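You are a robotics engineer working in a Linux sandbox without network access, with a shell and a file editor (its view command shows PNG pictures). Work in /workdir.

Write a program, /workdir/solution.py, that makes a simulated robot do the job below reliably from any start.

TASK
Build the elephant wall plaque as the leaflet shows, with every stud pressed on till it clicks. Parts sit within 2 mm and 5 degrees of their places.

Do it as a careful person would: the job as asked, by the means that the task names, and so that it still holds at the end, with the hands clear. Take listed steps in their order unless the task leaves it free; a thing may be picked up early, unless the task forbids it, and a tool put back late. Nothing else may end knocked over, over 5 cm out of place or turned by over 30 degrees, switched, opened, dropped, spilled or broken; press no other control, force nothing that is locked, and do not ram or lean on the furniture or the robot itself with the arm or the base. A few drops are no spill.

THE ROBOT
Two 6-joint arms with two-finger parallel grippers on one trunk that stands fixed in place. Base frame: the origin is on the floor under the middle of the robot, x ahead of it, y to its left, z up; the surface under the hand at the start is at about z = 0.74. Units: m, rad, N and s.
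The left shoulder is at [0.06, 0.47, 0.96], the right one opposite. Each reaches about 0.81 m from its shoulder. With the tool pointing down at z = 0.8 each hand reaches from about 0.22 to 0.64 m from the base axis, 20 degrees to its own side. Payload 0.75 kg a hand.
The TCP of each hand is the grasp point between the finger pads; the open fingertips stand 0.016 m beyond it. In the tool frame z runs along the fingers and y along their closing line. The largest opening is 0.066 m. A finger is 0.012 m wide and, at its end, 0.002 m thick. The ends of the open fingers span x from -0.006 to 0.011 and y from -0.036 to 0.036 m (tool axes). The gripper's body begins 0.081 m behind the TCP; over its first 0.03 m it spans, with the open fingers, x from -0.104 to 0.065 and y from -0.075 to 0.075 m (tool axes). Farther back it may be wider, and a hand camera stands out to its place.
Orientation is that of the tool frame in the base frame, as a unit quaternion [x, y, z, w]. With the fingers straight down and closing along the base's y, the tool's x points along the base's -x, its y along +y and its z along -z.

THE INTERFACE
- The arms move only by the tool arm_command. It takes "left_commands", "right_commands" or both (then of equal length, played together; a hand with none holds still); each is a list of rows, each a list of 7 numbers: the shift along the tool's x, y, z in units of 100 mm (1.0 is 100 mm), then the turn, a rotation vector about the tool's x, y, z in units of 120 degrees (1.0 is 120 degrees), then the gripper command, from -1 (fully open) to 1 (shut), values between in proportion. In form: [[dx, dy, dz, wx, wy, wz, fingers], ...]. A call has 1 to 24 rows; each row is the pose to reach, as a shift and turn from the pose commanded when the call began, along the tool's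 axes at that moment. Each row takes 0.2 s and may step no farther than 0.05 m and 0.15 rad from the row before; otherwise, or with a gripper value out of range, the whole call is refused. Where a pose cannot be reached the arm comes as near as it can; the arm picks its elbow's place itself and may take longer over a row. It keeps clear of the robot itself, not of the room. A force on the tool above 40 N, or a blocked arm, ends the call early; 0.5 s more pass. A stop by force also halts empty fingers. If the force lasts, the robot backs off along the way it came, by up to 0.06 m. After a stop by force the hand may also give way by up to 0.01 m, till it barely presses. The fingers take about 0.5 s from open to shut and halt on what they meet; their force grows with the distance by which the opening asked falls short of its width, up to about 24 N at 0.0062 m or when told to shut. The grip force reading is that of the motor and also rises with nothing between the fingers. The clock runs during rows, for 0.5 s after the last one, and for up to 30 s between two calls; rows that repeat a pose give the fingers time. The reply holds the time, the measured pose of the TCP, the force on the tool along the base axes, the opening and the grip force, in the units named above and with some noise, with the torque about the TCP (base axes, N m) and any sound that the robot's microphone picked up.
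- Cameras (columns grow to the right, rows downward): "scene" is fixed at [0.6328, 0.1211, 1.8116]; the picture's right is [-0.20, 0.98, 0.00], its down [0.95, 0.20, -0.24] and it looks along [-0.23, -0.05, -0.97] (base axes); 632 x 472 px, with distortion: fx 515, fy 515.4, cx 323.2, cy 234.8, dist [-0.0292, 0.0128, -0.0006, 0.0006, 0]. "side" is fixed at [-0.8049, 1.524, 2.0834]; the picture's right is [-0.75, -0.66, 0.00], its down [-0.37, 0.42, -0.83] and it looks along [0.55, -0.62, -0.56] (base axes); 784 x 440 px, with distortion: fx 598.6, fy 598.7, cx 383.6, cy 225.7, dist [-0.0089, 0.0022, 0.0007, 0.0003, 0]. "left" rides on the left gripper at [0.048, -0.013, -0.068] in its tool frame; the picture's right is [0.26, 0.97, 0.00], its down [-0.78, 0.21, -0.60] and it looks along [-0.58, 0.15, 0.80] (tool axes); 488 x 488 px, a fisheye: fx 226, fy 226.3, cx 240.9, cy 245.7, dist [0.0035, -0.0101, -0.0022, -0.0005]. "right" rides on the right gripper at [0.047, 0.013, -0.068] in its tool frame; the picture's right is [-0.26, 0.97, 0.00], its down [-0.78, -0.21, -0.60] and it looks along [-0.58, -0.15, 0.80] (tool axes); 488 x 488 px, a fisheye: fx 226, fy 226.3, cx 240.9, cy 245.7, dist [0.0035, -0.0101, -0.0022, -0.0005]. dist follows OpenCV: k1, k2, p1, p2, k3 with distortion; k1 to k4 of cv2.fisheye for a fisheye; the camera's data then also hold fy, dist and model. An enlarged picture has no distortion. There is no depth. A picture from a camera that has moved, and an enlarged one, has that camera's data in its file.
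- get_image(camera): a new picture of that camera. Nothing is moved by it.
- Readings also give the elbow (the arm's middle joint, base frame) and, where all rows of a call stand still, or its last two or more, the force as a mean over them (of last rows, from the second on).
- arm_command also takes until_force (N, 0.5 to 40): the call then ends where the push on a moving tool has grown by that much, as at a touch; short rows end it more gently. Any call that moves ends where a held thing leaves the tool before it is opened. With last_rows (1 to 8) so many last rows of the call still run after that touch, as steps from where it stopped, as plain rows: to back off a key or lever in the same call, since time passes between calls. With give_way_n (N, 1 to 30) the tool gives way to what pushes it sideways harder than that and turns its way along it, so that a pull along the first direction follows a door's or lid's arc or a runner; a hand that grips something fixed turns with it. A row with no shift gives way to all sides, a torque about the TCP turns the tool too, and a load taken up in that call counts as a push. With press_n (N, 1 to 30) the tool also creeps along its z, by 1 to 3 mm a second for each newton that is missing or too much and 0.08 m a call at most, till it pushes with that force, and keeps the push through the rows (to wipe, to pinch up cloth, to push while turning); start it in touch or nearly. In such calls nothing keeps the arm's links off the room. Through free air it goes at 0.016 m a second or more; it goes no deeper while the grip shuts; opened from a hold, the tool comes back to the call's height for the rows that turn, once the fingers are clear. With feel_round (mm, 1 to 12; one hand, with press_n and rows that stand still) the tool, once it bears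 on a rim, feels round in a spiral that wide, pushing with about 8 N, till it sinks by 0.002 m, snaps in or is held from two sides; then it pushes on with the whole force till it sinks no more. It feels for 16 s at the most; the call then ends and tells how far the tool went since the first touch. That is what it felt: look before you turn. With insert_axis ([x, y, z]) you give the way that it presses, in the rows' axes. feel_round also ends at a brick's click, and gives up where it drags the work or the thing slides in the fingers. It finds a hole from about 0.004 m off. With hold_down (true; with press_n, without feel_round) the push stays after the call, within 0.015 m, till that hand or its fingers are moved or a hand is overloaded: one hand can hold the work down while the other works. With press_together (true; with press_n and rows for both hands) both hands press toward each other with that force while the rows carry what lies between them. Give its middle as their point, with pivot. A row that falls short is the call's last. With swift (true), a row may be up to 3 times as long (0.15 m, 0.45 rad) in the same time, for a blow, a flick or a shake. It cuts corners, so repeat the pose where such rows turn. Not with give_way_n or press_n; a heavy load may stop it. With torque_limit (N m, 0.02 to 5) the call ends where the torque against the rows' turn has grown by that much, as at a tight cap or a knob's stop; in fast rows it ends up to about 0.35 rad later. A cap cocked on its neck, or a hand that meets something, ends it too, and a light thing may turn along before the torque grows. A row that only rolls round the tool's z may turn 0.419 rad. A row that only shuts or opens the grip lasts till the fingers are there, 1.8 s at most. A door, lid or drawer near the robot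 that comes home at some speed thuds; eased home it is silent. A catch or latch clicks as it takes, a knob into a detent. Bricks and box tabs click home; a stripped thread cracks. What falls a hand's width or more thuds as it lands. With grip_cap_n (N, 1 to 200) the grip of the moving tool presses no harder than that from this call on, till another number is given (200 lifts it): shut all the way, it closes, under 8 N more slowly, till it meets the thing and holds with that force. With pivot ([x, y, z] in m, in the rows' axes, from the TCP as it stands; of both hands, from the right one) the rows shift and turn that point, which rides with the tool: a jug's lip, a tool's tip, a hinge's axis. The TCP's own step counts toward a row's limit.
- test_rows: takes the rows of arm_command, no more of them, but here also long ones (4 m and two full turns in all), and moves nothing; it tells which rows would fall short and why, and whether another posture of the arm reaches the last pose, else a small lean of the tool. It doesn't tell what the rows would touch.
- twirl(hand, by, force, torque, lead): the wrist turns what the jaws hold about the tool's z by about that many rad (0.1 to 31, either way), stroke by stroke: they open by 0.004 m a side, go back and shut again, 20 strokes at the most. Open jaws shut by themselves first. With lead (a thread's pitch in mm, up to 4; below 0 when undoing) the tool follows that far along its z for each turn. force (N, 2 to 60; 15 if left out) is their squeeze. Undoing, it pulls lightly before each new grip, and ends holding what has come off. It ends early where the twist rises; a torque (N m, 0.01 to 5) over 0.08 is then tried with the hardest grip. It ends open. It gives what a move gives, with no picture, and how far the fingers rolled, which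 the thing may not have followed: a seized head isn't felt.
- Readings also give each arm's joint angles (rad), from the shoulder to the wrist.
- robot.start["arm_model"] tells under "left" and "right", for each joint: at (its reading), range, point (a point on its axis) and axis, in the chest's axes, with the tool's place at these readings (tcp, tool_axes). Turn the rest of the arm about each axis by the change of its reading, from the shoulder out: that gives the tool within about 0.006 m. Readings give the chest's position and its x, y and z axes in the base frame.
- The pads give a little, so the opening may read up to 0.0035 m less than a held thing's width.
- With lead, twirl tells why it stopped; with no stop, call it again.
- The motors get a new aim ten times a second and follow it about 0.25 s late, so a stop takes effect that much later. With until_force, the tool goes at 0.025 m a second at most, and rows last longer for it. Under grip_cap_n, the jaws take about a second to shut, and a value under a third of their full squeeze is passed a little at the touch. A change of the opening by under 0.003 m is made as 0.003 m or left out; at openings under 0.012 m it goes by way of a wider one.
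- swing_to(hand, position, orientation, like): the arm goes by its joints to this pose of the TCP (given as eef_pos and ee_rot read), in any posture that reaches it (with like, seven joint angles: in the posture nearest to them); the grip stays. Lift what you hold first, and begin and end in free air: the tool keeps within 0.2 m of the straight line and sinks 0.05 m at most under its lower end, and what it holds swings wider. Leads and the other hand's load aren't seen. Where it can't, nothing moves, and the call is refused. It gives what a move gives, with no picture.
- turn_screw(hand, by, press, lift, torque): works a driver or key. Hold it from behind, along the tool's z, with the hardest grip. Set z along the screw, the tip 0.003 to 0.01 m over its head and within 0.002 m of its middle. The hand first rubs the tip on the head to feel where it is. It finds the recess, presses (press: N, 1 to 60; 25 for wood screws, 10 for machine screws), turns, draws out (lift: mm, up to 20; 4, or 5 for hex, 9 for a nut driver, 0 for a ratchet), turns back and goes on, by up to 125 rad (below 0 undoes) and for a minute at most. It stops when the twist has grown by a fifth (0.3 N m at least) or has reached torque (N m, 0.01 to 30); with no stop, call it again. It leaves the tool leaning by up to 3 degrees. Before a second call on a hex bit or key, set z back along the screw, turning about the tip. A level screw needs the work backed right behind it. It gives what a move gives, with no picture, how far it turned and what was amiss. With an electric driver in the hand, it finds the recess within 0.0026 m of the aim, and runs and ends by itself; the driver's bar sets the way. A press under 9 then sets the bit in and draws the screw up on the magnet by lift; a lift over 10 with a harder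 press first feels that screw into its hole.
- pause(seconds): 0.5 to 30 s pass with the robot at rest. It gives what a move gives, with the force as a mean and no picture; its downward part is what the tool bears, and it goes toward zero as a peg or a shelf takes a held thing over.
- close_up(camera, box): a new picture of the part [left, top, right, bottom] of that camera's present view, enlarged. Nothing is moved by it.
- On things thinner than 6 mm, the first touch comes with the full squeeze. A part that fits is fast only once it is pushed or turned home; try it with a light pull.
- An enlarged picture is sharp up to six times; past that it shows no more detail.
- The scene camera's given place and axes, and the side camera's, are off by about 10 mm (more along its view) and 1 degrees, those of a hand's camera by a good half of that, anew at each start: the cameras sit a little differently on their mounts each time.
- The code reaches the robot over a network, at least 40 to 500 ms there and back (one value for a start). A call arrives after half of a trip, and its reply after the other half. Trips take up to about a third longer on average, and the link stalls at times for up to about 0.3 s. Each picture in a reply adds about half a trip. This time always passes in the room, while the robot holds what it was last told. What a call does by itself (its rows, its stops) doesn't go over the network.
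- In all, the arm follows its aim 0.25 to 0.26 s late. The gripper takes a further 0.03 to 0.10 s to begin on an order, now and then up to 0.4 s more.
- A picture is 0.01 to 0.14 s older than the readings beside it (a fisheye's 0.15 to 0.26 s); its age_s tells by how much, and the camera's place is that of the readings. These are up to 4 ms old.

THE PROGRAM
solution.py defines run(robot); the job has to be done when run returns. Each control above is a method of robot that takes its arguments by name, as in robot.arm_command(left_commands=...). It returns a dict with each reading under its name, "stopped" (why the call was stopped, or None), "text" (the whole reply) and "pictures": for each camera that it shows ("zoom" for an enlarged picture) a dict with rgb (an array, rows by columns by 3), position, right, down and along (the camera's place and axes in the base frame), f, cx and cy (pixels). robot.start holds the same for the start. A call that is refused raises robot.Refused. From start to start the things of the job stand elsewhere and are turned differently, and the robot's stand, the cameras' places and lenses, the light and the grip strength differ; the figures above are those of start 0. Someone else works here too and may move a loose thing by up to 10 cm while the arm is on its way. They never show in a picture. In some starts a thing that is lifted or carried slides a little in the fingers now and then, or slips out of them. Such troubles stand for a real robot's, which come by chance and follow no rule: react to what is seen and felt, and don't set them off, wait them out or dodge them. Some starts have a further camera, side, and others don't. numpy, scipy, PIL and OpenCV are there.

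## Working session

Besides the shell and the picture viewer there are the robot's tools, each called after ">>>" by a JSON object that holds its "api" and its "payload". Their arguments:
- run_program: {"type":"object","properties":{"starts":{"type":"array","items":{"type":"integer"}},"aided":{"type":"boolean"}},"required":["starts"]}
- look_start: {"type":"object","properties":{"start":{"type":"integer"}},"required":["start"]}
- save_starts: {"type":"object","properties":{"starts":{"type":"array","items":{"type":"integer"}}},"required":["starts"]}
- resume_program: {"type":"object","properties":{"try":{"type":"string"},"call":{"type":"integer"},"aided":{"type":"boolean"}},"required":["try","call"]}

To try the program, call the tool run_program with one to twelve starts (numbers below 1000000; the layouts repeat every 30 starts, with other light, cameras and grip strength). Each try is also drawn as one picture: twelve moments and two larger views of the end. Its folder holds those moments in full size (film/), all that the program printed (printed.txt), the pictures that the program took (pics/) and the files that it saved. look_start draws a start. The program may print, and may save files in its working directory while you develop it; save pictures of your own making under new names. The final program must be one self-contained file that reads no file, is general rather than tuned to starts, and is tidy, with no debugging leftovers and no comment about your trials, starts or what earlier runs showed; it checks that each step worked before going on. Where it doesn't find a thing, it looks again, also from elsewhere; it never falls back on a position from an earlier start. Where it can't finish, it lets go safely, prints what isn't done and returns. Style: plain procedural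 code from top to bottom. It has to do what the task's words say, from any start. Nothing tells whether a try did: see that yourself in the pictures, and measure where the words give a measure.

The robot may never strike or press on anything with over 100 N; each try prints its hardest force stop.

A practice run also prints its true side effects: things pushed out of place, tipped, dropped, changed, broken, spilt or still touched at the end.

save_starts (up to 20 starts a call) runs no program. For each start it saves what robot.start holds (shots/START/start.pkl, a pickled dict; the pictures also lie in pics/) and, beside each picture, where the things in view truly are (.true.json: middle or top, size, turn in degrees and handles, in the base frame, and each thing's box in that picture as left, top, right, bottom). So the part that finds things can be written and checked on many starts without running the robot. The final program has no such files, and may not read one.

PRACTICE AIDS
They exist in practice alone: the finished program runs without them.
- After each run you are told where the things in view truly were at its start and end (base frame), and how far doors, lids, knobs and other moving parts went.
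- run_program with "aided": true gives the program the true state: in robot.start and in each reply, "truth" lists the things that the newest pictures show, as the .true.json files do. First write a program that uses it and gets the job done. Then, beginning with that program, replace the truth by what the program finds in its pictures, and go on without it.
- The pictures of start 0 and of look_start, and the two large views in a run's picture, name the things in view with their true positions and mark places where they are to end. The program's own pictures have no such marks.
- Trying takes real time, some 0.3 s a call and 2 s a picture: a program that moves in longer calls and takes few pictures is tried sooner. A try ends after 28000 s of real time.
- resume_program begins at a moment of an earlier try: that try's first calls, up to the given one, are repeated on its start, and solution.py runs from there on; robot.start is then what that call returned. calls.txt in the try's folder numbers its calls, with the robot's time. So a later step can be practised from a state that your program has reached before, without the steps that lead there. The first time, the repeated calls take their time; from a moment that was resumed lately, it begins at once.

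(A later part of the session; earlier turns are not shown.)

```bash
cd /workdir; ls; wc -l src/*; grep -H "EXP\|TURN\|END\|overturned\|TROUBLE" runs/035_*/dbg.txt | cut -c1-220 | head -150
```

```text
__pycache__
dev
pics
runs
shots
solution.py
src
start0
   14 src/s0_head.py
  234 src/s1_models.py
  218 src/s2_vision.py
  124 src/s3_kin.py
  229 src/s4_move.py
  401 src/s5_look.py
  165 src/s6_plan.py
  458 src/s7_work.py
   47 src/s9_run.py
 1890 total
runs/035_start46/dbg.txt:[72] EXP over ear
runs/035_start46/dbg.txt:[72] TURN left 2.3 [702.3 339.3 730.8   0.    0.   29.4]
runs/035_start46/dbg.txt:[88] EXP no flip there is no room to turn the ear
runs/035_start46/dbg.txt:[107] EXP over howdah
runs/035_start46/dbg.txt:[107] TURN right 2.2 [ 576.8 -170.6  726.2   -0.     0.   -45.8]
runs/035_start46/dbg.txt:[122] EXP no flip there is no room to turn the howdah
runs/035_start61/dbg.txt:[91] EXP over ear
runs/035_start61/dbg.txt:[91] TURN left inf [658.5 387.2 745.6   0.   -0.   -0.1]
runs/035_start61/dbg.txt:[91] EXP no flip no hand can take the ear
runs/035_start61/dbg.txt:[98] EXP over howdah
runs/035_start61/dbg.txt:[98] TURN right 2.3 [ 564.  -130.9  741.6   -0.     0.   -85.1]
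runs/035_start61/dbg.txt:[114] EXP no flip there is no room to turn the howdah
runs/035_start61/dbg.txt:[132] EXP over leg
runs/035_start61/dbg.txt:[132] TURN right 1.6 [ 378.4 -300.9  747.6    0.    -0.   -84.7]
runs/035_start61/dbg.txt:[144] END 1.0 [ 394.57 -309.11  801.29] [-0.85  0.49 -0.17] [ 0.15  1.01  1.43  0.72  1.9  -2.7 ]
runs/035_start61/dbg.txt:[155] overturned 10 [(array([ 404., -341.,  746.]), array([ 432., -372.,  746.]))]
runs/035_start61/dbg.txt:[156] EXP found 1 lacking False
runs/035_start61/dbg.txt:[156] TURN right 1.6 [ 415.6 -352.1  753.9    3.6   19.6 -139.4]
runs/035_start61/dbg.txt:[160] measure overturned leg outline 66 0.70 [1.4 1.3 1.  0.  0.  0.3] lines 118 0.94 [ 1.3  0.7 -1.   0.   0.1  0.2]
runs/035_start61/dbg.txt:[160] EXP trouble a tray's rim is in the way beside the overturned leg
runs/035_start61/dbg.txt:[163] EXP found 1 lacking False
runs/035_start61/dbg.txt:[163] TURN right 4.0 [ 415.  -353.1  752.7    3.8   19.6 -139.2]
runs/035_start61/dbg.txt:[166] measure overturned leg outline 69 0.73 [-0.1  0.3 -0.4  0.   0.1 -0.3] lines 103 0.80 [-0.1  0.2 -0.5  0.1  0.1 -0.3]
runs/035_start61/dbg.txt:[169] measure overturned leg outline 70 0.74 [ 0.3  0.5 -0.3  0.1  0.1  0.1] lines 116 0.89 [ 0.2  0.5 -0.2  0.2  0.2  0.1]
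runs/035_start61/dbg.txt:[173] picked overturned leg left 0.2 width 22.9/23.7
runs/035_start61/dbg.txt:[176] measure overturned leg outline 61 0.65 [-0.9 -0.7  0.1  1.4  0.6 -3. ] lines 111 0.85 [-0.9 -0.4 -0.1  0.1 -0.2 -2.8]
runs/035_start61/dbg.txt:[176] END 1.1 [ 384.7  -300.84  801.29] [-0.75  0.63 -0.17] [ 0.12  0.94  1.6   0.83  1.77 -2.71]
runs/035_start61/dbg.txt:[186] EXP found 0 lacking False
runs/035_start61/dbg.txt:[186] EXP over head
runs/035_start61/dbg.txt:[186] TURN left 2.4 [408.9 372.9 748.5   0.   -0.  -85.3]
runs/035_start61/dbg.txt:[204] EXP no flip there is no room to turn the head
runs/035_start61/dbg.txt:[220] EXP over trunk
runs/035_start61/dbg.txt:[220] TURN left 1.6 [398.6 496.7 747.2  -0.   -0.  -85. ]
runs/035_start61/dbg.txt:[233] END 0.2 [429.11 487.25 800.9 ] [-0.17  0.97 -0.17] [ 0.35  0.97  1.52 -1.01  1.74  2.59]
runs/035_start61/dbg.txt:[234] EXP no flip the left arm didn't get to its goal (stopped in row 5 (left hand): the held thing left the tool; the commanded pose is now the measured one)
runs/035_start61/dbg.txt:[240] EXP over cloth
runs/035_start61/dbg.txt:[240] TURN left 1.5 [ 494.7  479.6  748.7   -0.     0.  -108.2]
runs/035_start61/dbg.txt:[257] END 0.3 [492.04 466.91 800.9 ] [ 0.17  0.97 -0.17] [ 0.4   0.97  1.51 -1.26  1.57  2.52]
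runs/035_start61/dbg.txt:[268] overturned 10 [(array([460., 424., 746.]), array([490., 448., 746.]))]
runs/035_start61/dbg.txt:[269] EXP found 1 lacking False
runs/035_start61/dbg.txt:[269] TURN left 3.0 [470.7 441.4 749.7  -0.8  -1.7  38.4]
runs/035_start61/dbg.txt:[273] measure overturned cloth outline 93 0.94 [-0.2 -0.  -0.8  0.1  0.1 -0.2] lines 121 0.92 [-0.2  0.1 -2.5  0.2  0.1 -0.1]
runs/035_start61/dbg.txt:[276] measure overturned cloth outline 96 0.97 [ 0.  -0.2  1.4  0.2  0.1 -0. ] lines 114 0.87 [ 0.   0.  -0.   0.3  0.1 -0.2]
runs/035_start61/dbg.txt:[283] picked overturned cloth left -0.1 width 42.8/43.8
runs/035_start61/dbg.txt:[286] measure overturned cloth outline 62 0.63 [-1.5  0.5  0.7  0.9  1.6  3.6] lines 120 0.92 [-1.6  0.6 -0.1  0.7  1.6  3.4]
runs/035_start61/dbg.txt:[286] END 0.3 [493.18 468.52 800.9 ] [ 0.17  0.97 -0.17] [ 0.4   0.97  1.51 -1.26  1.57  2.52]
runs/035_start61/dbg.txt:[296] EXP found 0 lacking False
runs/035_start61/dbg.txt:[296] EXP over body
runs/035_start61/dbg.txt:[296] TURN left 1.9 [305.4 427.8 747.5  -0.   -0.  -85. ]
runs/035_start61/dbg.txt:[313] EXP no flip there is no room to turn the body
runs/035_start63/dbg.txt:[76] EXP over ear
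runs/035_start63/dbg.txt:[76] TURN left 1.7 [ 624.   405.9  746.4   -0.    -0.  -146.9]
runs/035_start63/dbg.txt:[94] EXP no flip there is no room to turn the ear
runs/035_start63/dbg.txt:[108] EXP over howdah
runs/035_start63/dbg.txt:[108] TURN right 1.8 [ 522.9 -189.9  744.5   -0.     0.   -82.5]
runs/035_start63/dbg.txt:[129] END 16.9 [ 526.08 -206.72  801.6 ] [-0.34  0.93 -0.17] [ 0.14  1.04  1.34  1.38  1.55 -2.49]
runs/035_start63/dbg.txt:[139] overturned 10 [(array([ 521., -281.,  747.]), array([ 509., -269.,  747.])), (array([ 479., -107.,  747.]), array([ 461., -112.,  747.]))]
runs/035_start63/dbg.txt:[146] EXP found 1 lacking False
runs/035_start63/dbg.txt:[146] TURN right 2.0 [ 520.5 -279.2  755.6  -24.2   11.3 -135.1]
runs/035_start63/dbg.txt:[150] measure overturned howdah outline 78 0.90 [-0.3  0.7  0.9  0.1 -0.1  0. ] lines 108 0.90 [-0.3  0.7  0.  -0.1  0.1 -0.1]
runs/035_start63/dbg.txt:[150] EXP trouble a tray's rim is in the way beside the overturned howdah
runs/035_start63/dbg.txt:[153] EXP found 1 lacking False
runs/035_start63/dbg.txt:[153] TURN right 31.0 [ 521.2 -279.4  755.4  -24.2   11.4 -135.2]
runs/035_start63/dbg.txt:[156] measure overturned howdah outline 78 0.90 [-0.1 -0.4  0.2  0.  -0.   0. ] lines 97 0.80 [-0.2 -0.3 -0.6 -0.2  0.  -0. ]
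runs/035_start63/dbg.txt:[159] measure overturned howdah outline 76 0.87 [ 0.2  0.1  0.5  0.  -0.1  0.2] lines 105 0.87 [ 0.1  0.2 -0.2 -0.1  0.   0.1]
runs/035_start63/dbg.txt:[164] picked overturned howdah left -1.0 width 45.0/45.6
runs/035_start63/dbg.txt:[167] measure overturned howdah outline 65 0.75 [-2.3  1.8  2.1  1.4  3.  -0.5] lines 98 0.82 [-2.1  1.9  1.6  1.4  4.6 -0.7]
runs/035_start63/dbg.txt:[167] END 16.9 [ 527.39 -205.56  801.6 ] [-0.34  0.93 -0.17] [ 0.14  1.05  1.33  1.38  1.55 -2.49]
runs/035_start63/dbg.txt:[178] EXP found 0 lacking False
runs/035_start63/dbg.txt:[178] EXP over leg
runs/035_start63/dbg.txt:[178] TURN right 2.0 [ 346.6 -365.7  746.8    0.     0.   -82.6]
runs/035_start63/dbg.txt:[192] EXP no flip there is no room to turn the leg
runs/035_start63/dbg.txt:[207] EXP over head
runs/035_start63/dbg.txt:[207] TURN left 3.6 [367.9 346.6 746.6  -0.   -0.  -83.7]
runs/035_start63/dbg.txt:[221] EXP no flip there is no room to turn the head
runs/035_start63/dbg.txt:[235] EXP over trunk
runs/035_start63/dbg.txt:[235] TURN left 1.6 [353.7 469.6 746.9  -0.   -0.  -84.1]
runs/035_start63/dbg.txt:[248] END 0.8 [332.42 494.16 801.63] [-0.34 -0.93 -0.17] [-0.52  0.94  1.59  0.7   1.88 -2.72]
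runs/035_start63/dbg.txt:[257] overturned 10 [(array([363., 523., 747.]), array([362., 475., 747.])), (array([225., 525., 747.]), array([269., 530., 747.]))]
runs/035_start63/dbg.txt:[259] EXP found 1 lacking False
runs/035_start63/dbg.txt:[259] TURN left 1.6 [369.  493.7 752.6   6.4   5.  -75.7]
runs/035_start63/dbg.txt:[263] measure overturned trunk outline 97 0.63 [-0.   0.6 -0.4  0.1 -0.1 -0.5] lines 150 0.68 [-0.   0.5 -0.6  0.3 -0.3 -0.4]
runs/035_start63/dbg.txt:[263] EXP trouble a tray's rim is in the way beside the overturned trunk
runs/035_start63/dbg.txt:[266] EXP found 1 lacking False
runs/035_start63/dbg.txt:[266] TURN left 1.9 [369.4 493.9 752.    6.4   4.6 -76.2]
runs/035_start63/dbg.txt:[269] measure overturned trunk outline 90 0.58 [-0.   0.3 -0.   0.  -0.1 -0.1] lines 151 0.67 [-0.   0.2 -0.1  0.1 -0.2  0. ]
runs/035_start63/dbg.txt:[272] measure overturned trunk outline 103 0.66 [ 0.1  0.1 -0.3 -0.1 -0.  -0.2] lines 170 0.75 [ 0.1  0.1 -0.4 -0.  -0.2  0. ]
runs/035_start63/dbg.txt:[279] picked overturned trunk left -0.3 width 24.2/24.4
runs/035_start63/dbg.txt:[282] measure overturned trunk outline 83 0.54 [ 0.7 -2.3 -1.2  1.4 -1.3 -3.4] lines 192 0.85 [-0.1 -1.  -0.3 -0.4 -1.8 -1.5]
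runs/035_start63/dbg.txt:[282] END 0.4 [386.33 483.91 801.63] [-0.17 -0.97 -0.17] [-0.49  0.97  1.5   0.9   1.84 -2.59]
runs/035_start63/dbg.txt:[292] EXP found 0 lacking False
runs/035_start63/dbg.txt:[292] EXP over cloth
runs/035_start63/dbg.txt:[292] TURN left 1.8 [475.4 376.7 746.2  -0.    0.  -58.6]
runs/035_start63/dbg.txt:[307] END 10.5 [477.03 390.53 801.63] [-0.17 -0.97 -0.17] [-0.24  1.07  1.26  1.15  1.78 -2.37]
runs/035_start63/dbg.txt:[317] overturned 10 [(array([468., 438., 747.]), array([480., 401., 747.]))]
runs/035_start63/dbg.txt:[318] EXP found 1 lacking False
runs/035_start63/dbg.txt:[318] TURN left 14.0 [466.3 416.  749.9  -2.7   0.4 107.2]
runs/035_start63/dbg.txt:[321] measure overturned cloth outline 99 1.00 [ 0.3 -0.7 -1.2  0.  -0.2  0.2] lines 124 0.95 [ 0.4 -0.7 -1.7  0.1 -0.3  0.1]
runs/035_start63/dbg.txt:[321] EXP trouble a tray's rim is in the way beside the overturned cloth
runs/035_start63/dbg.txt:[324] EXP found 1 lacking False
runs/035_start63/dbg.txt:[324] TURN left 35.4 [466.9 416.5 748.2  -2.3   0.2 107.4]
runs/035_start63/dbg.txt:[327] measure overturned cloth outline 99 1.00 [-0.2 -0.2  0.6  0.  -0.1  0.1] lines 127 0.97 [-0.1 -0.2  0.1  0.1 -0.2  0. ]
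runs/035_start63/dbg.txt:[330] measure overturned cloth outline 99 1.00 [-0.4  0.   0.2  0.1 -0.2  0.2] lines 123 0.94 [-0.2  0.  -0.3  0.2 -0.3  0.1]
runs/035_start63/dbg.txt:[334] picked overturned cloth left 0.5 width 42.6/43.8
runs/035_start63/dbg.txt:[337] measure overturned cloth outline 87 0.88 [ 2.4  0.5  0.5  0.1 -1.1 -5.1] lines 119 0.91 [ 2.4  0.4  0.2  0.6 -1.2 -5.2]
runs/035_start63/dbg.txt:[337] END 10.5 [475.84 388.63 801.63] [-0.17 -0.97 -0.17] [-0.24  1.07  1.27  1.15  1.77 -2.38]
runs/035_start63/dbg.txt:[346] EXP found 0 lacking False
runs/035_start63/dbg.txt:[346] EXP over body
runs/035_start63/dbg.txt:[346] TURN left 5.0 [261.1 398.4 746.6  -0.   -0.1 -83.7]
runs/035_start63/dbg.txt:[367] EXP no flip there is no room to turn the body
runs/035_start74/dbg.txt:[83] EXP over ear
runs/035_start74/dbg.txt:[83] TURN left 1.8 [ 440.6  460.3  759.2   -0.     0.  -123.2]
runs/035_start74/dbg.txt:[102] END 1.2 [442.23 473.46 810.97] [-0.17 -0.97 -0.17] [-0.45  0.97  1.51  0.97  1.76 -2.6 ]
runs/035_start74/dbg.txt:[111] overturned 10 [(array([458., 491., 756.]), array([441., 483., 756.]))]
runs/035_start74/dbg.txt:[112] EXP found 1 lacking False
runs/035_start74/dbg.txt:[112] TURN left 1.8 [447.1 490.4 758.5  -0.8  -0.4 -62. ]
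runs/035_start74/dbg.txt:[117] measure overturned ear outline 72 0.97 [-1.   1.1 -0.8  0.1 -0.   0.9] lines 87 0.82 [-0.9  0.8 -1.6  0.1  0.   0.5]
runs/035_start74/dbg.txt:[117] EXP trouble a tray's rim is in the way beside the overturned ear
runs/035_start74/dbg.txt:[120] EXP found 1 lacking False
runs/035_start74/dbg.txt:[120] TURN left 32.8 [447.4 491.6 756.9  -0.7  -0.5 -61.5]
runs/035_start74/dbg.txt:[123] measure overturned ear outline 74 1.00 [-0.2  0.4  0.7  0.1 -0.   0.5] lines 85 0.80 [-0.   0.1 -0.1  0.1  0.   0.1]
runs/035_start74/dbg.txt:[126] measure overturned ear outline 0 0.00 [ 0.  0.  0.  0.  0. -0.] lines 5 0.05 [ 2.6 -1.8 -0.  -0.  -0.  -1.9]
runs/035_start74/dbg.txt:[126] EXP trouble the overturned ear isn't where it was
runs/035_start74/dbg.txt:[134] overturned 10 [(array([438., 424., 756.]), array([419., 418., 756.]))]
runs/035_start74/dbg.txt:[135] EXP found 1 lacking False
runs/035_start74/dbg.txt:[135] TURN left 2.3 [426.4 425.  757.8   1.6   0.  -71.9]
runs/035_start74/dbg.txt:[138] measure overturned ear outline 67 0.91 [ 0.5  0.1 -0.2 -0.  -0.  -0.8] lines 92 0.87 [ 0.6 -0.1 -0.8 -0.1 -0.1 -1.3]
runs/035_start74/dbg.txt:[138] EXP trouble a tray's rim is in the way beside the overturned ear
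runs/035_start74/dbg.txt:[141] EXP found 1 lacking False
runs/035_start74/dbg.txt:[141] TURN left 36.1 [426.6 424.4 757.    1.4   0.1 -73.2]
runs/035_start74/dbg.txt:[144] measure overturned ear outline 68 0.92 [-0.1  0.3  0.4 -0.   0.   0.4] lines 91 0.86 [-0.1  0.2 -0.4 -0.1 -0.1 -0.2]
runs/035_start74/dbg.txt:[147] measure overturned ear outline 72 0.97 [ 0.2 -0.4  0.5  0.  -0.   0.5] lines 95 0.90 [ 0.3 -0.5  0.7 -0.   0.   1.1]
runs/035_start74/dbg.txt:[151] picked overturned ear left -1.0 width 53.8/54.0
runs/035_start74/dbg.txt:[154] measure overturned ear outline 67 0.91 [-0.1  0.3 -0.2 -0.4 -0.3  0.4] lines 99 0.93 [-0.1  0.3 -0.3 -0.4  0.3  0.5]
runs/035_start74/dbg.txt:[154] END 1.3 [442.86 476.01 810.97] [-0.17 -0.97 -0.17] [-0.45  0.97  1.5   0.97  1.77 -2.59]
runs/035_start74/dbg.txt:[163] EXP over howdah
runs/035_start74/dbg.txt:[163] TURN right 1.9 [461.5 -99.1 755.    0.    0.  -85.1]
runs/035_start74/dbg.txt:[184] END 11.2 [ 464.36 -115.24  810.97] [-0.34  0.93 -0.17] [ 0.34  1.03  1.36  1.52  1.4  -2.3 ]
runs/035_start74/dbg.txt:[193] overturned 10 [(array([ 444., -172.,  756.]), array([ 426., -172.,  756.]))]
runs/035_start74/dbg.txt:[203] EXP found 1 lacking False
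runs/035_start74/dbg.txt:[203] TURN right 2.0 [ 444.9 -169.6  764.8    7.1   19.6  -92.2]
runs/035_start74/dbg.txt:[207] measure overturned howdah outline 79 0.91 [ 0.2 -0.4  0.6 -0.1 -0.  -0.3] lines 106 0.88 [ 0.2 -0.3  0.1 -0.2  0.  -0.3]
runs/035_start74/dbg.txt:[207] EXP trouble a tray's rim is in the way beside the overturned howdah
runs/035_start74/dbg.txt:[210] EXP found 1 lacking False
runs/035_start74/dbg.txt:[210] TURN right 3.0 [ 444.6 -169.8  764.9    6.9   19.8  -92.4]
runs/035_start74/dbg.txt:[213] measure overturned howdah outline 78 0.90 [ 0.1  0.3  0.6  0.1  0.1 -0. ] lines 107 0.89 [ 0.2  0.3 -0.1 -0.1 -0.   0. ]
runs/035_start74/dbg.txt:[216] measure overturned howdah outline 77 0.89 [ 0.3  0.1  0.4  0.2  0.1 -0. ] lines 107 0.89 [ 0.3  0.1 -0.2 -0.   0.1  0. ]
runs/035_start74/dbg.txt:[220] picked overturned howdah left -0.4 width 51.0/52.0
runs/035_start74/dbg.txt:[223] measure overturned howdah outline 68 0.78 [ 0.3  0.4  0.6  1.6 -1.1 -0.3] lines 104 0.87 [ 0.6  0.5  0.2  0.5 -0.3 -0.8]
runs/035_start74/dbg.txt:[223] END 12.8 [ 467.98 -111.68  810.97] [-0.34  0.93 -0.17] [ 0.35  1.04  1.33  1.52  1.4  -2.28]
```

```bash
cd /workdir; cat dev/x_.py; cat src/s7_work.py
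```

```text
def run(robot):
    robot = Spy(robot)
    try:
        set_up(robot); get_ready(robot)
        for kind in ("ear", "howdah", "leg", "head", "trunk", "cloth", "body"):
            try:
                things = [t for t in WORK["loose"] if t["kind"] == kind]
                thing = max(things, key=lambda t: t["T"][0, 3] * (t["merit"] > 0.5))
                KIT[kind]["leans"] = np.radians([-35]); KIT[kind].pop("grasps", None); SHUNNED.clear()
                WORK["dropped"].add(kind); thing["rim"] = 0; WORK["vacant"] = [thing["T"][:2, 3]]
                dbg("EXP over", kind)
                try: turn_over(robot, thing)
                finally: del KIT[kind]["leans"]; KIT[kind].pop("grasps", None); SHUNNED.clear()
            except RuntimeError as e:
                dbg("EXP no flip", e); clear_up(robot); continue
            for k in range(4):
                try:
                    if k and not any(t["kind"] == OVER + kind for t in WORK["loose"]): choose(robot, kind)
                    things = [t for t in WORK["loose"] if t["kind"] == OVER + kind]
                    dbg("EXP found", len(things), "lacking", lacking(kind))
                    if not things and not lacking(kind): break
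                    if things: turn_over(robot, max(things, key=lambda t: t["merit"]))
                except RuntimeError as e:
                    dbg("EXP trouble", e); clear_up(robot)
    except BaseException as e:
        import traceback; print(traceback.format_exc()[-600:])
    finally:
        dump(robot)


# ---------------------------------------------------------------- finding things again

def look_at(robot, point, arms, shun=None):
    """Brings one of these arms' cameras over a point, turned away from the pose shun.  Returns that arm."""
    poses, costs = [], []
    for yaw in np.radians(np.arange(0, 360, 30)):
        for lean in (-0.35, 0, 0.35):
            for slant in (0.25, 0.55):
                turn, ray = leaning((0, 0, 0), yaw, lean)[:3, :3], np.array([-np.sin(slant), 0, np.cos(slant)])
                poses.append(pose(turn, point - turn @ ([48, 0, -68] + 220 * ray)))
                sameness = 0 if shun is None else turn[:, 1] @ shun[:3, 1]
                costs.append(20 * (1 + (turn @ ray)[2]) + 2 * slant + 4 * sameness)
    poses = np.array(poses)
    costs = np.array([costs + reach_costs(arm, poses, 0.3) for arm in arms])
    which, best = np.unravel_index(costs.argmin(), costs.shape)
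    take_turn(robot, arms[which])
    travel(robot, arms[which], drawn_in(arms[which]["true"], poses[best]))
    return arms[which]


def forget(*things):
    WORK["loose"] = [other for other in WORK["loose"] if not any(other is thing for thing in things)]


def look_round(robot, point):
    """Looks anew at the things round a point, and from a second side if any are missing."""
    forget(*[thing for thing in WORK["loose"] if norm(thing["T"][:2, 3] - point[:2]) < 60])
    point, shun = np.r_[point[:2], WORK["plaque"][2, 3]], None
    for _ in range(2):
        if any(lacking(kind) for kind in KIT):
            arm = look_at(robot, point, list(ARMS.values()), shun)
            grip(robot, arm, 66)
            search(robot, arm, [kind for kind in KIT if lacking(kind)], point, 190)
            shun = tool(arm)
    dbg("look round", point, " ".join("%s%.2f" % (t["kind"][:3], t["merit"]) for t in WORK["loose"]))  #D


def refind_plaque(robot, arm):
    """Measures the plaque from high above, wherever it has got to."""
    shun = None
    if arm["thing"] is None:
        grip(robot, arm, 66)
    for _ in range(3):
        look_at(robot, WORK["plaque"][:3, 3], [arm], shun)
        picture, shun = shoot(robot, arm), tool(arm)
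        found = seek_plaque(picture, WORK["plaque"][2, 3])
        if found is not None:
            yaw = yaw_of(inv(WORK["plaque"]) @ found)
            WORK["plaque"] = WORK["plaque"] @ flat(*(inv(WORK["plaque"]) @ found)[:2, 3], 0, np.arctan(np.tan(yaw)))
        if watch_plaque(picture):
            return
    raise RuntimeError("the plaque isn't to be seen")


def choose(robot, kind):
    """The loose thing of this kind to take next.  If none is known, the table is searched."""
    for x, strips in ((420, (200, 340, 480)), (560, (120, 270, 420)), (300, (0, 170, 340)), (480, (0, 270, 560))):
        for arm in ARMS.values():
            if not known(kind):
                grip(robot, arm, 66)
                survey(robot, arm, strips, x)
    things = [thing for thing in WORK["loose"] if thing["kind"] in (kind, OVER + kind)]
    if not things:
        WORK["loose"] = []
        raise RuntimeError(f"no {kind} is to be seen")
    return max(things, key=lambda thing: (thing["merit"] > WELL_SEEN, on_plaque(thing), thing["merit"]))


def on_plaque(thing):
    return (np.abs(carry(inv(WORK["plaque"]), thing["T"][:3, 3])[:2]) < KIT["plaque"]["line"].max(0)).all()


# ---------------------------------------------------------------- handling

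LYING = (6, 6, 2, 0.01, 0.01, 0.15)         # how far a thing may be from where it was seen before
HELD = (4, 4, 2, 0.08, 0.08, 0.12)          # how far it may have shifted in the fingers
PLACED = (1.5, 1.5, 6, 0.06, 0.06, 0.04)    # how far it may be from its seat on the pins
LEEWAY = 34                                 # how far the plaque may be slid


def room_for(T, width, thing):
    """How much wider than a thing the fingers may open with the tool at T."""
    return 2 * np.clip(elbow_room(T[None], np.array([width]), obstacles(thing))[0] - 1.5, 2, 9)


def mind_rim(picture, thing, index):
    """Makes the grasps dearer where a tray's rim is in the fingers' way.  Returns the room that one of them has."""
    poses, widths, _ = grasps(thing["kind"])
    room = elbow_room(thing["T"] @ poses, widths, rim_near(picture, thing))
    if room[index] < 4 and "rim" not in thing:
        thing["rim"] = np.maximum(7 - room, 0) ** 2 / 4
        raise RuntimeError(f"a tray's rim is in the way beside the {thing['kind']}")
    return room[index]


def distrust(thing):
    """Strikes a thing off the list, and asks for another look at where it seemed to be."""
    forget(thing)
    WORK["missed"].append(thing)
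    WORK["doubt"] = thing["T"][:3, 3]


def find_again(robot, arm, picture, thing):
    """Measures a loose thing from close by.  One that is already fitted doesn't count."""
    seen = measure(robot, arm, picture, thing["kind"], thing["T"], LYING)
    if seen is None or any(norm(gap(other["T"], seen)[:3]) < 6 for other in fitted()):
        distrust(thing)
        raise RuntimeError(f"the {thing['kind']} isn't where it was")
    thing["T"] = seen


def pick_up(robot, arm, thing, index):
    """Takes a loose thing by one of its grasps and lifts it."""
    kind, (poses, widths, _) = thing["kind"], grasps(thing["kind"])
    grasp, width = poses[index], widths[index]
    alike = norm(poses[:, :2, 3] - grasp[:2, 3], axis=1) / 8 + 3 * (1 - np.abs(poses[:, :2, 1] @ grasp[:2, 1])) < 1
    SHUNNED[kind, arm["hand"]] = SHUNNED.get((kind, arm["hand"]), 0) + 2 * alike
    take_turn(robot, arm)
    arm["opening"] = min(66, width + room_for(thing["T"] @ grasp, width, thing))
    travel(robot, arm, raised(thing["T"] @ grasp, 38))
    for height in (16, 0):
        picture = shoot(robot, arm)
        find_again(robot, arm, picture, thing)
        if height:
            if not on_plaque(thing):
                arm["opening"] = min(arm["opening"], width + 2 * max(4, mind_rim(picture, thing, index) - 1.5))
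            move(robot, arm, raised(thing["T"] @ grasp, height))
    WORK["doubt"] = thing["T"][:3, 3]
    left = sink(robot, arm, thing["T"] @ grasp, TIP, [9], 1.5)
    if left > 3:
        raise RuntimeError(f"the fingers don't get down beside the {kind}")
    grip(robot, arm, 0)
    dbg("picked", kind, "left %.1f" % left, "width %.1f/%.1f" % (arm["width"], width))  #D
    if not -4.5 < arm["width"] - width < 3:
        grip(robot, arm, width + 10)
        raise RuntimeError(f"the fingers have missed the {kind}")
    arm["load"], arm["thing"] = inv(tool(arm)) @ thing["T"], thing
    WORK["doubt"] = None
    thing.pop("rim", None)
    if not on_plaque(thing):
        WORK["vacant"].append(thing["T"][:2, 3])
    move(robot, arm, raised(tool(arm), 30))
    watch_load(robot, arm, shoot(robot, arm))


def pull_out(robot, thing):
    """Pulls a part away from the robot's stand with a fingertip in its middle hole, and a little back for room."""
    holes, corner = KIT[thing["kind"]]["holes"], TIP + [-4, 0, 0]
    hole, hook = lifted(holes[norm(holes, axis=1).argmin()]), leaning((-1, 0, 0), 0, LEANS[0]) @ flat(*-corner)
    arm = ARMS["left" if thing["T"][1, 3] > 0 else "right"]
    take_turn(robot, arm)
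    arm["opening"] = 66
    travel(robot, arm, raised(flat(*carry(thing["T"], hole)) @ hook, 35))
    find_again(robot, arm, shoot(robot, arm), thing)
    goal, arm["opening"] = flat(*carry(thing["T"], hole)) @ hook, 0
    WORK["doubt"] = thing["T"][:3, 3]
    move(robot, arm, raised(goal, 12))
    sink(robot, arm, raised(goal, -2.5), corner, [3.5], 1, 6.5)
    drag(robot, arm, (np.clip(282 - thing["T"][0, 3], 30, 60), 0))
    drag(robot, arm, (-12, 0))
    ease(robot, arm)
    move(robot, arm, raised(tool(arm), 45))
    forget(*[other for other in WORK["loose"] if norm(other["T"][:2, 3] - thing["T"][:2, 3]) < 150])
    WORK["doubt"] = None
    look_round(robot, thing["T"][:3, 3] + [80, 0, 0])


def turn_over(robot, thing):
    """Takes an overturned part with the hand leaning far, tips it well past upright and lets it topple face up."""
    points, spots = obstacles(thing), list(WORK["vacant"])
    costs = np.array([taking_costs(arm, thing, points) for arm in ARMS.values()])
    which, index = np.unravel_index(costs.argmin(), costs.shape)
    arm = list(ARMS.values())[which]
    dbg("TURN", arm["hand"], "%.1f" % costs.min(), deg(thing["T"]))  #D
    if not np.isfinite(costs.min()):
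        distrust(thing)
        raise RuntimeError(f"no hand can take the {thing['kind']}")
    pick_up(robot, arm, thing, index)
    ends, crowds = [], []
    for yaw in np.radians(np.arange(0, 360, 10)):
        T = leaning((0, 0, 0), yaw, np.radians(80))
        held = carry(T @ arm["load"], KIT[thing["kind"]]["rims"].reshape(-1, 3))
        height = WORK["plaque"][2, 3] + 6 - min(held[:, 2].min(), carry(T, BULK)[:, 2].min())
        ends += [flat(*spot - held[:, :2].mean(0), height) @ T for spot in spots]
        crowds += [max(0, 50 - norm(points[:, :2] - spot, axis=1).min()) / 10 for spot in spots]
    costs = reach_costs(arm, np.array(ends), 0.3) + crowds
    costs += np.where(elbow_room(np.array(ends), np.zeros(len(ends)), points) < 0, np.inf, 0)
    if not np.isfinite(costs.min()):
        raise RuntimeError(f"there is no room to turn the {thing['kind']}")
    end = ends[costs.argmin()]
    dbg("END %.1f" % costs.min(), end[:3, 3], end[:3, 2], posture(arm["true"], end))  #D
    above = leaning(end[:3, 3] + [0, 0, 70], np.arctan2(-end[0, 1], end[1, 1]))
    travel(robot, arm, above, rest=0)
    move(robot, arm, raised(end, 40), end)
    grip(robot, arm, 66)
    WORK["doubt"], arm["load"], arm["thing"] = end[:3, 3], None, None
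    forget(thing)
    move(robot, arm, raised(end @ flat(z=-40), 20), raised(end @ flat(z=-40), 70), above)
    clear_up(robot)


def watch_load(robot, arm, picture):
    """Measures how the held thing sits in the fingers."""
    kind = arm["thing"]["kind"]
    seen = measure(robot, arm, picture, kind, tool(arm) @ arm["load"], HELD) if arm["width"] > 6 else None
    if seen is None:
        raise RuntimeError(f"the {kind} has slipped")
    arm["load"] = inv(tool(arm)) @ seen


def overhang(arm):
    """How far the fingertips stand out below the held thing's foot."""
    corners = TIP + [(x, side * arm["width"] / 2, 0) for x in (-4, 6.5) for side in (1, -1)]
    return max(0, -carry(inv(arm["load"]), corners)[:, 2].min() - KIT[arm["thing"]["kind"]]["thick"])


def easiest(arm, places):
    """Of several places on the plaque for the held thing, the easiest one for the hand."""
    poses = WORK["plaque"] @ np.array(places) @ inv(arm["load"])
    costs = reach_costs(arm, poses, 1)
    near = np.argsort(costs)[:60]
    room = np.array([elbow_room(poses[[k]], np.array([arm["width"]]), obstacles(arm["thing"]))[0] for k in near])
    roll = np.array([posture(arm["true"], poses[k])[5] for k in near])
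    costs = costs[near] + (np.maximum(10 - room, 0) / 3) ** 2 + 0.1 * roll ** 2
    return places[near[costs.argmin()]], costs.min()


def line_up(robot, arm, place, spread):
    """Looks at the plaque and at the held thing.  Returns the tool's pose that puts the thing at its place."""
    picture = shoot(robot, arm)
    if not watch_plaque(picture, spread) and spread > 2:
        here = tool(arm)
        refind_plaque(robot, arm)
        travel(robot, arm, here)
        picture = shoot(robot, arm)
    watch_load(robot, arm, picture)
    return WORK["plaque"] @ place @ inv(arm["load"])


def let_go(robot, arm, height=32):
    """Opens the fingers a little and lifts them clear."""
    thing = arm["thing"]
    ease(robot, arm)
    thing["T"] = tool(arm) @ arm["load"]
    grip(robot, arm, arm["width"] + 1 + min(9, room_for(tool(arm), arm["width"] + 1, thing)))
    arm["load"] = arm["thing"] = None
    move(robot, arm, raised(tool(arm), height))


def lay_down(robot, arm, places):
    """Lays the held thing on the plaque, to be taken up anew, or else back where it was taken."""
    thing = arm["thing"]
    places = [place for place in places if all(norm(place[:2, 3] - spot) > 25 for spot in WORK["tried"])]
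    place, cost = easiest(arm, places) if places else (None, np.inf)
    if not np.isfinite(cost):
        place = inv(WORK["plaque"]) @ thing["T"]
    WORK["tried"].append(place[:2, 3])
    travel(robot, arm, raised(WORK["plaque"] @ place @ inv(arm["load"]), 45))
    picture = shoot(robot, arm)
    watch_plaque(picture, 2)
    seen = measure(robot, arm, picture, thing["kind"], tool(arm) @ arm["load"], HELD)
    if seen is not None:
        arm["load"] = inv(tool(arm)) @ seen
    goal = raised(WORK["plaque"] @ place @ inv(arm["load"]), overhang(arm))
    move(robot, arm, raised(goal, 14))
    if sink(robot, arm, goal, arm["load"][:3, 3], [1], 2.5) > 5 and len(WORK["tried"]) < 4:
        raise RuntimeError(f"the {thing['kind']} can't be laid down there")
    WORK["tried"].clear()
    let_go(robot, arm)
    thing["T"] = flat(*thing["T"][:2, 3], (WORK["plaque"] @ place)[2, 3], yaw_of(thing["T"]))


def hole_heights(kind, T, place):
    """How far each hole of a thing at T is above its seat, and how far off its pin."""
    holes = lifted(KIT[kind]["holes"], -KIT[kind]["thick"])
    misses = carry(inv(WORK["plaque"]) @ T, holes) - carry(place, holes)
    return misses[:, 2], norm(misses[:, :2], axis=1)


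def put_on(robot, arm, place, pins):
    """Lowers the held thing over its pins, as far as it slides."""
    kind = arm["thing"]["kind"]
    model, foot = KIT[kind], place[2, 3] - KIT[kind]["thick"]
    enough, seat, skid, slant = (1.5, 0, np.inf, 0.025) if "marks" in model else (2, 1.2, 1.4, 0.045)
    gates = np.array([PINS[pin][2] - foot for pin in pins])
    lead = lifted(np.average(model["holes"], 0, gates ** 4), -model["thick"])
    travel(robot, arm, raised(WORK["plaque"] @ place @ inv(arm["load"]), max(gates.max() + 14, 55 - foot)))
    goal, height = line_up(robot, arm, place, 4), gates.max() + 7
    for offset in ((0, 0), (0, 0), (0, 0), (0.7, 0), (-0.4, 0.6), (-0.4, -0.6)):
        dbg("overhang %.1f" % overhang(arm))  #D
        if overhang(arm) > gates.min() - 3.5 or not np.isfinite(reach_costs(arm, goal[None], 1, 0)[0]):
            raise RuntimeError(f"the {kind} sits too badly in the fingers")
        for _ in range(3):
            rising = tool(arm)[2, 3] < goal[2, 3] + height + 4
            move(robot, arm, *[raised(goal, height + 6)] * int(rising), raised(goal, height))
            goal = line_up(robot, arm, place, 1)
            turn = gap(tool(arm), goal)[3:]
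            dbg("lined up", deg(inv(WORK["plaque"] @ place) @ tool(arm) @ arm["load"]))  #D
            if norm(turn[:2]) < slant and abs(turn[2]) * np.ptp(model["holes"], axis=0).max() < 0.8:
                break
        descent = flat(*offset, seat) @ goal, carry(arm["load"], lead), list(gates - seat), 0.6, 8, skid
        left = sink(robot, arm, *descent)
        if np.abs(left + seat - gates + 0.9).min() < 1.3:
            wriggle(robot, arm, descent[1])
            left = sink(robot, arm, *descent)
        if left < enough and hole_heights(kind, tool(arm) @ arm["load"], place)[1].max() < skid + 0.6:
            return
        ease(robot, arm)
        goal = line_up(robot, arm, place, 1.5)
        heights, misses = hole_heights(kind, tool(arm) @ arm["load"], place)
        dbg("STUCK", heights, deg(inv(WORK["plaque"] @ place) @ tool(arm) @ arm["load"]))  #D
        if (heights.max() < enough + 1 or (heights < gates - 3).all()) and misses.max() < skid:
            return
        height = gates.max() + 6 if "radius" in model else min(heights.max(), gates.max()) + 6
    raise RuntimeError(f"the {kind} doesn't go on its pins")


def push_on(robot, arm, thing, near, force, depth):
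    """Pushes a thing down with a corner of the shut fingertips, as near to a point of its top as there is room."""
    model = KIT[thing["kind"]]
    if "marks" in model:
        spots = np.mgrid[-90:90:4, -40:40:4].reshape(2, -1).T
        spots = spots[[depth_in(model["edge"], spot) > 4.5 for spot in spots]]
    else:
        spots = near[None] / max(1, norm(near) / (model["radius"] - 3))
    spots = carry(thing["T"], lifted(spots[np.argsort(norm(spots - near, axis=1))[:30]]))
    poses, corners, costs = [], [], []
    for yaw in np.radians(np.arange(0, 360, 20)):
        for lean in LEANS[LEANS != 0]:
            turn, corner = leaning((0, 0, 0), yaw, lean)[:3, :3], TIP + [6.5 if lean > 0 else -4, 0, 0]
            poses += [pose(turn, spot - turn @ corner) for spot in spots]
            corners += [corner] * len(spots)
            costs += list(0.2 * np.arange(len(spots)) + (lean / 0.3) ** 2 - turn[:, 1] @ tool(arm)[:3, 1])
    poses = np.array(poses)
    room = elbow_room(poses, np.zeros(len(poses)), obstacles(thing))
    costs = costs + reach_costs(arm, poses, 0.6) + 3 * np.maximum(3 - room, 0)
    goal, corner = poses[costs.argmin()], corners[costs.argmin()]
    dbg("push on %.1f lean %.0f" % (costs.min(), np.degrees(np.arcsin(goal[2, 0]))))  #D
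    arm["opening"] = 0
    move(robot, arm, raised(goal, 36), raised(goal, 10))
    sink(robot, arm, raised(goal, -1.5), corner, [2.5], 1, 4.5)
    press(robot, arm, corner, force, depth)
    move(robot, arm, raised(tool(arm), 35), rest=0)
    grip(robot, arm, 50)


def make_sure(robot, arm, thing, place, pins, clicks):
    """Looks whether a thing is on its pins, and pushes a part down to its seat and a stud till it clicks."""
    kind = thing["kind"]
    is_stud = "radius" in KIT[kind]
    gates = np.array([PINS[pin][2] for pin in pins]) - place[2, 3] + KIT[kind]["thick"]
    for attempt in range(5):
        if is_stud and WORK["clicks"] > clicks:
            return
        picture = shoot(robot, arm)
        watch_plaque(picture, 2)
        seen = measure(robot, arm, picture, kind, WORK["plaque"] @ place, PLACED)
        seen = measure(robot, arm, picture, kind, thing["T"], PLACED) if seen is None else seen
        if seen is None:
            break
        thing["T"] = seen
        heights, misses = hole_heights(kind, seen, place)
        dbg("CHECK", kind, heights, misses)  #D
        if misses.max() > 2 + 0.1 * heights.max() or (heights > gates - 1).any():
            break
        if (attempt > 0 and heights.max() < 0.65) if is_stud else heights.max() < 1.3:
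            return
        near = np.average(KIT[kind]["holes"], 0, np.maximum(heights, 0.1) ** 2)
        if is_stud:
            near = carry(inv(seen) @ WORK["plaque"], place[:3, 3] + [0, 0, heights[0]])[:2]
        push_on(robot, arm, thing, near, 29 if is_stud else 14, heights.max() + 5)
    if is_stud and WORK["clicks"] > clicks:
        return
    WORK["doubt"] = thing["T"][:3, 3] if seen is None else None
    raise RuntimeError(f"the {kind} doesn't sit at its place")


def advance(robot, kind, place, pins):
    """Takes a thing one leg of its way.  Says whether it now sits at its place."""
    slide_plaque(robot)
    thing = choose(robot, kind)
    if thing["kind"] != kind:
        turn_over(robot, thing)
        return False
    cost, arm, index, end = plan(thing, place)
    dbg("PLAN", kind, arm["hand"], "%.1f" % cost, np.degrees(LEANS[index % len(LEANS)]), "final" if end is place else deg(end), "at", grasps(kind)[0][index][:2, 3].round(), "%.0f" % np.degrees(yaw_of(grasps(kind)[0][index])))  #D
    if cost > 8 and thing["T"][0, 3] < 265 and "marks" in KIT[kind] and not on_plaque(thing):
        pull_out(robot, thing)
        return False
    if not np.isfinite(cost):
        distrust(thing)
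        forget(*filter(on_plaque, WORK["loose"]))
        raise RuntimeError(f"no hand can bring the {kind} to its place")
    pick_up(robot, arm, thing, index)
    SHUNNED.clear()
    if end is not place:
        lay_down(robot, arm, turns_of(kind, end))
        return False
    place, clicks = easiest(arm, turns_of(kind, place))[0], WORK["clicks"]
    put_on(robot, arm, place, pins)
    let_go(robot, arm)
    make_sure(robot, arm, thing, place, pins, clicks)
    WORK["fitted"].append((kind, place))
    forget(thing, *[other for other in WORK["loose"] if not needed(other["kind"].removeprefix(OVER))])
    return True


def clear_up(robot):
    """After a trouble: empties the hands, lifts them, and looks again where things may have changed."""
    for arm in ARMS.values():
        ease(robot, arm)
        if flipped(arm):
            park(robot, arm)
        if arm["thing"] is not None and arm["width"] > 6:
            lay_down(robot, arm, resting_places(arm["thing"]["kind"], obstacles(arm["thing"])))
        elif arm["thing"] is not None:
            WORK["doubt"] = (tool(arm) @ arm["load"])[:3, 3]
            WORK["dropped"].add(arm["thing"]["kind"])
            forget(arm["thing"])
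            arm["load"] = arm["thing"] = None
        low = WORK["plaque"][2, 3] + 62 - carry(tool(arm), TIP)[2]
        if low > 5:
            move(robot, arm, raised(tool(arm), low))
    point, WORK["doubt"] = WORK["doubt"], None
    if point is not None:
        look_round(robot, point)


def slide_plaque(robot):
    """If the plaque is hard to reach, slides it by a pin that is still free: no more than LEEWAY in all."""
    here, slid = WORK["plaque"][:2, 3], sum(WORK["slides"])
    wanted = slid + LEEWAY * np.sign(np.clip(here, (345, -20), (455, 200)) - here)
    shift = wanted / max(1, norm(wanted) / LEEWAY) - slid
    if norm(shift) < 15 or len(WORK["slides"]) > 3 or "cloth" in dict(WORK["fitted"]):
        return
    WORK["slides"].append(np.zeros(2))
    pin, (poses, _, own) = flat(*PINS["front back"]), grasps("pin")
    ends = [end @ WORK["plaque"] @ pin @ poses for end in (flat(), flat(*shift))]
    costs = np.array([own + sum(reach_costs(arm, end, 0.5) for end in ends) for arm in ARMS.values()])
    which, index = np.unravel_index(costs.argmin(), costs.shape)
    arm, grasp = list(ARMS.values())[which], pin @ poses[index]
    take_turn(robot, arm)
    arm["opening"] = 24
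    travel(robot, arm, raised(WORK["plaque"] @ grasp, 45))
    if watch_plaque(shoot(robot, arm)):
        move(robot, arm, raised(WORK["plaque"] @ grasp, 22))
        if sink(robot, arm, WORK["plaque"] @ grasp, TIP, [15], 1.5) < 4:
            grip(robot, arm, 0)
            start = tool(arm)
            drag(robot, arm, shift)
            ease(robot, arm)
            WORK["slides"][-1] = shift
            WORK["plaque"] = flat(*gap(start, tool(arm))[:2]) @ WORK["plaque"]
            grip(robot, arm, 24)
        move(robot, arm, raised(tool(arm), 45))
    refind_plaque(robot, arm)
```

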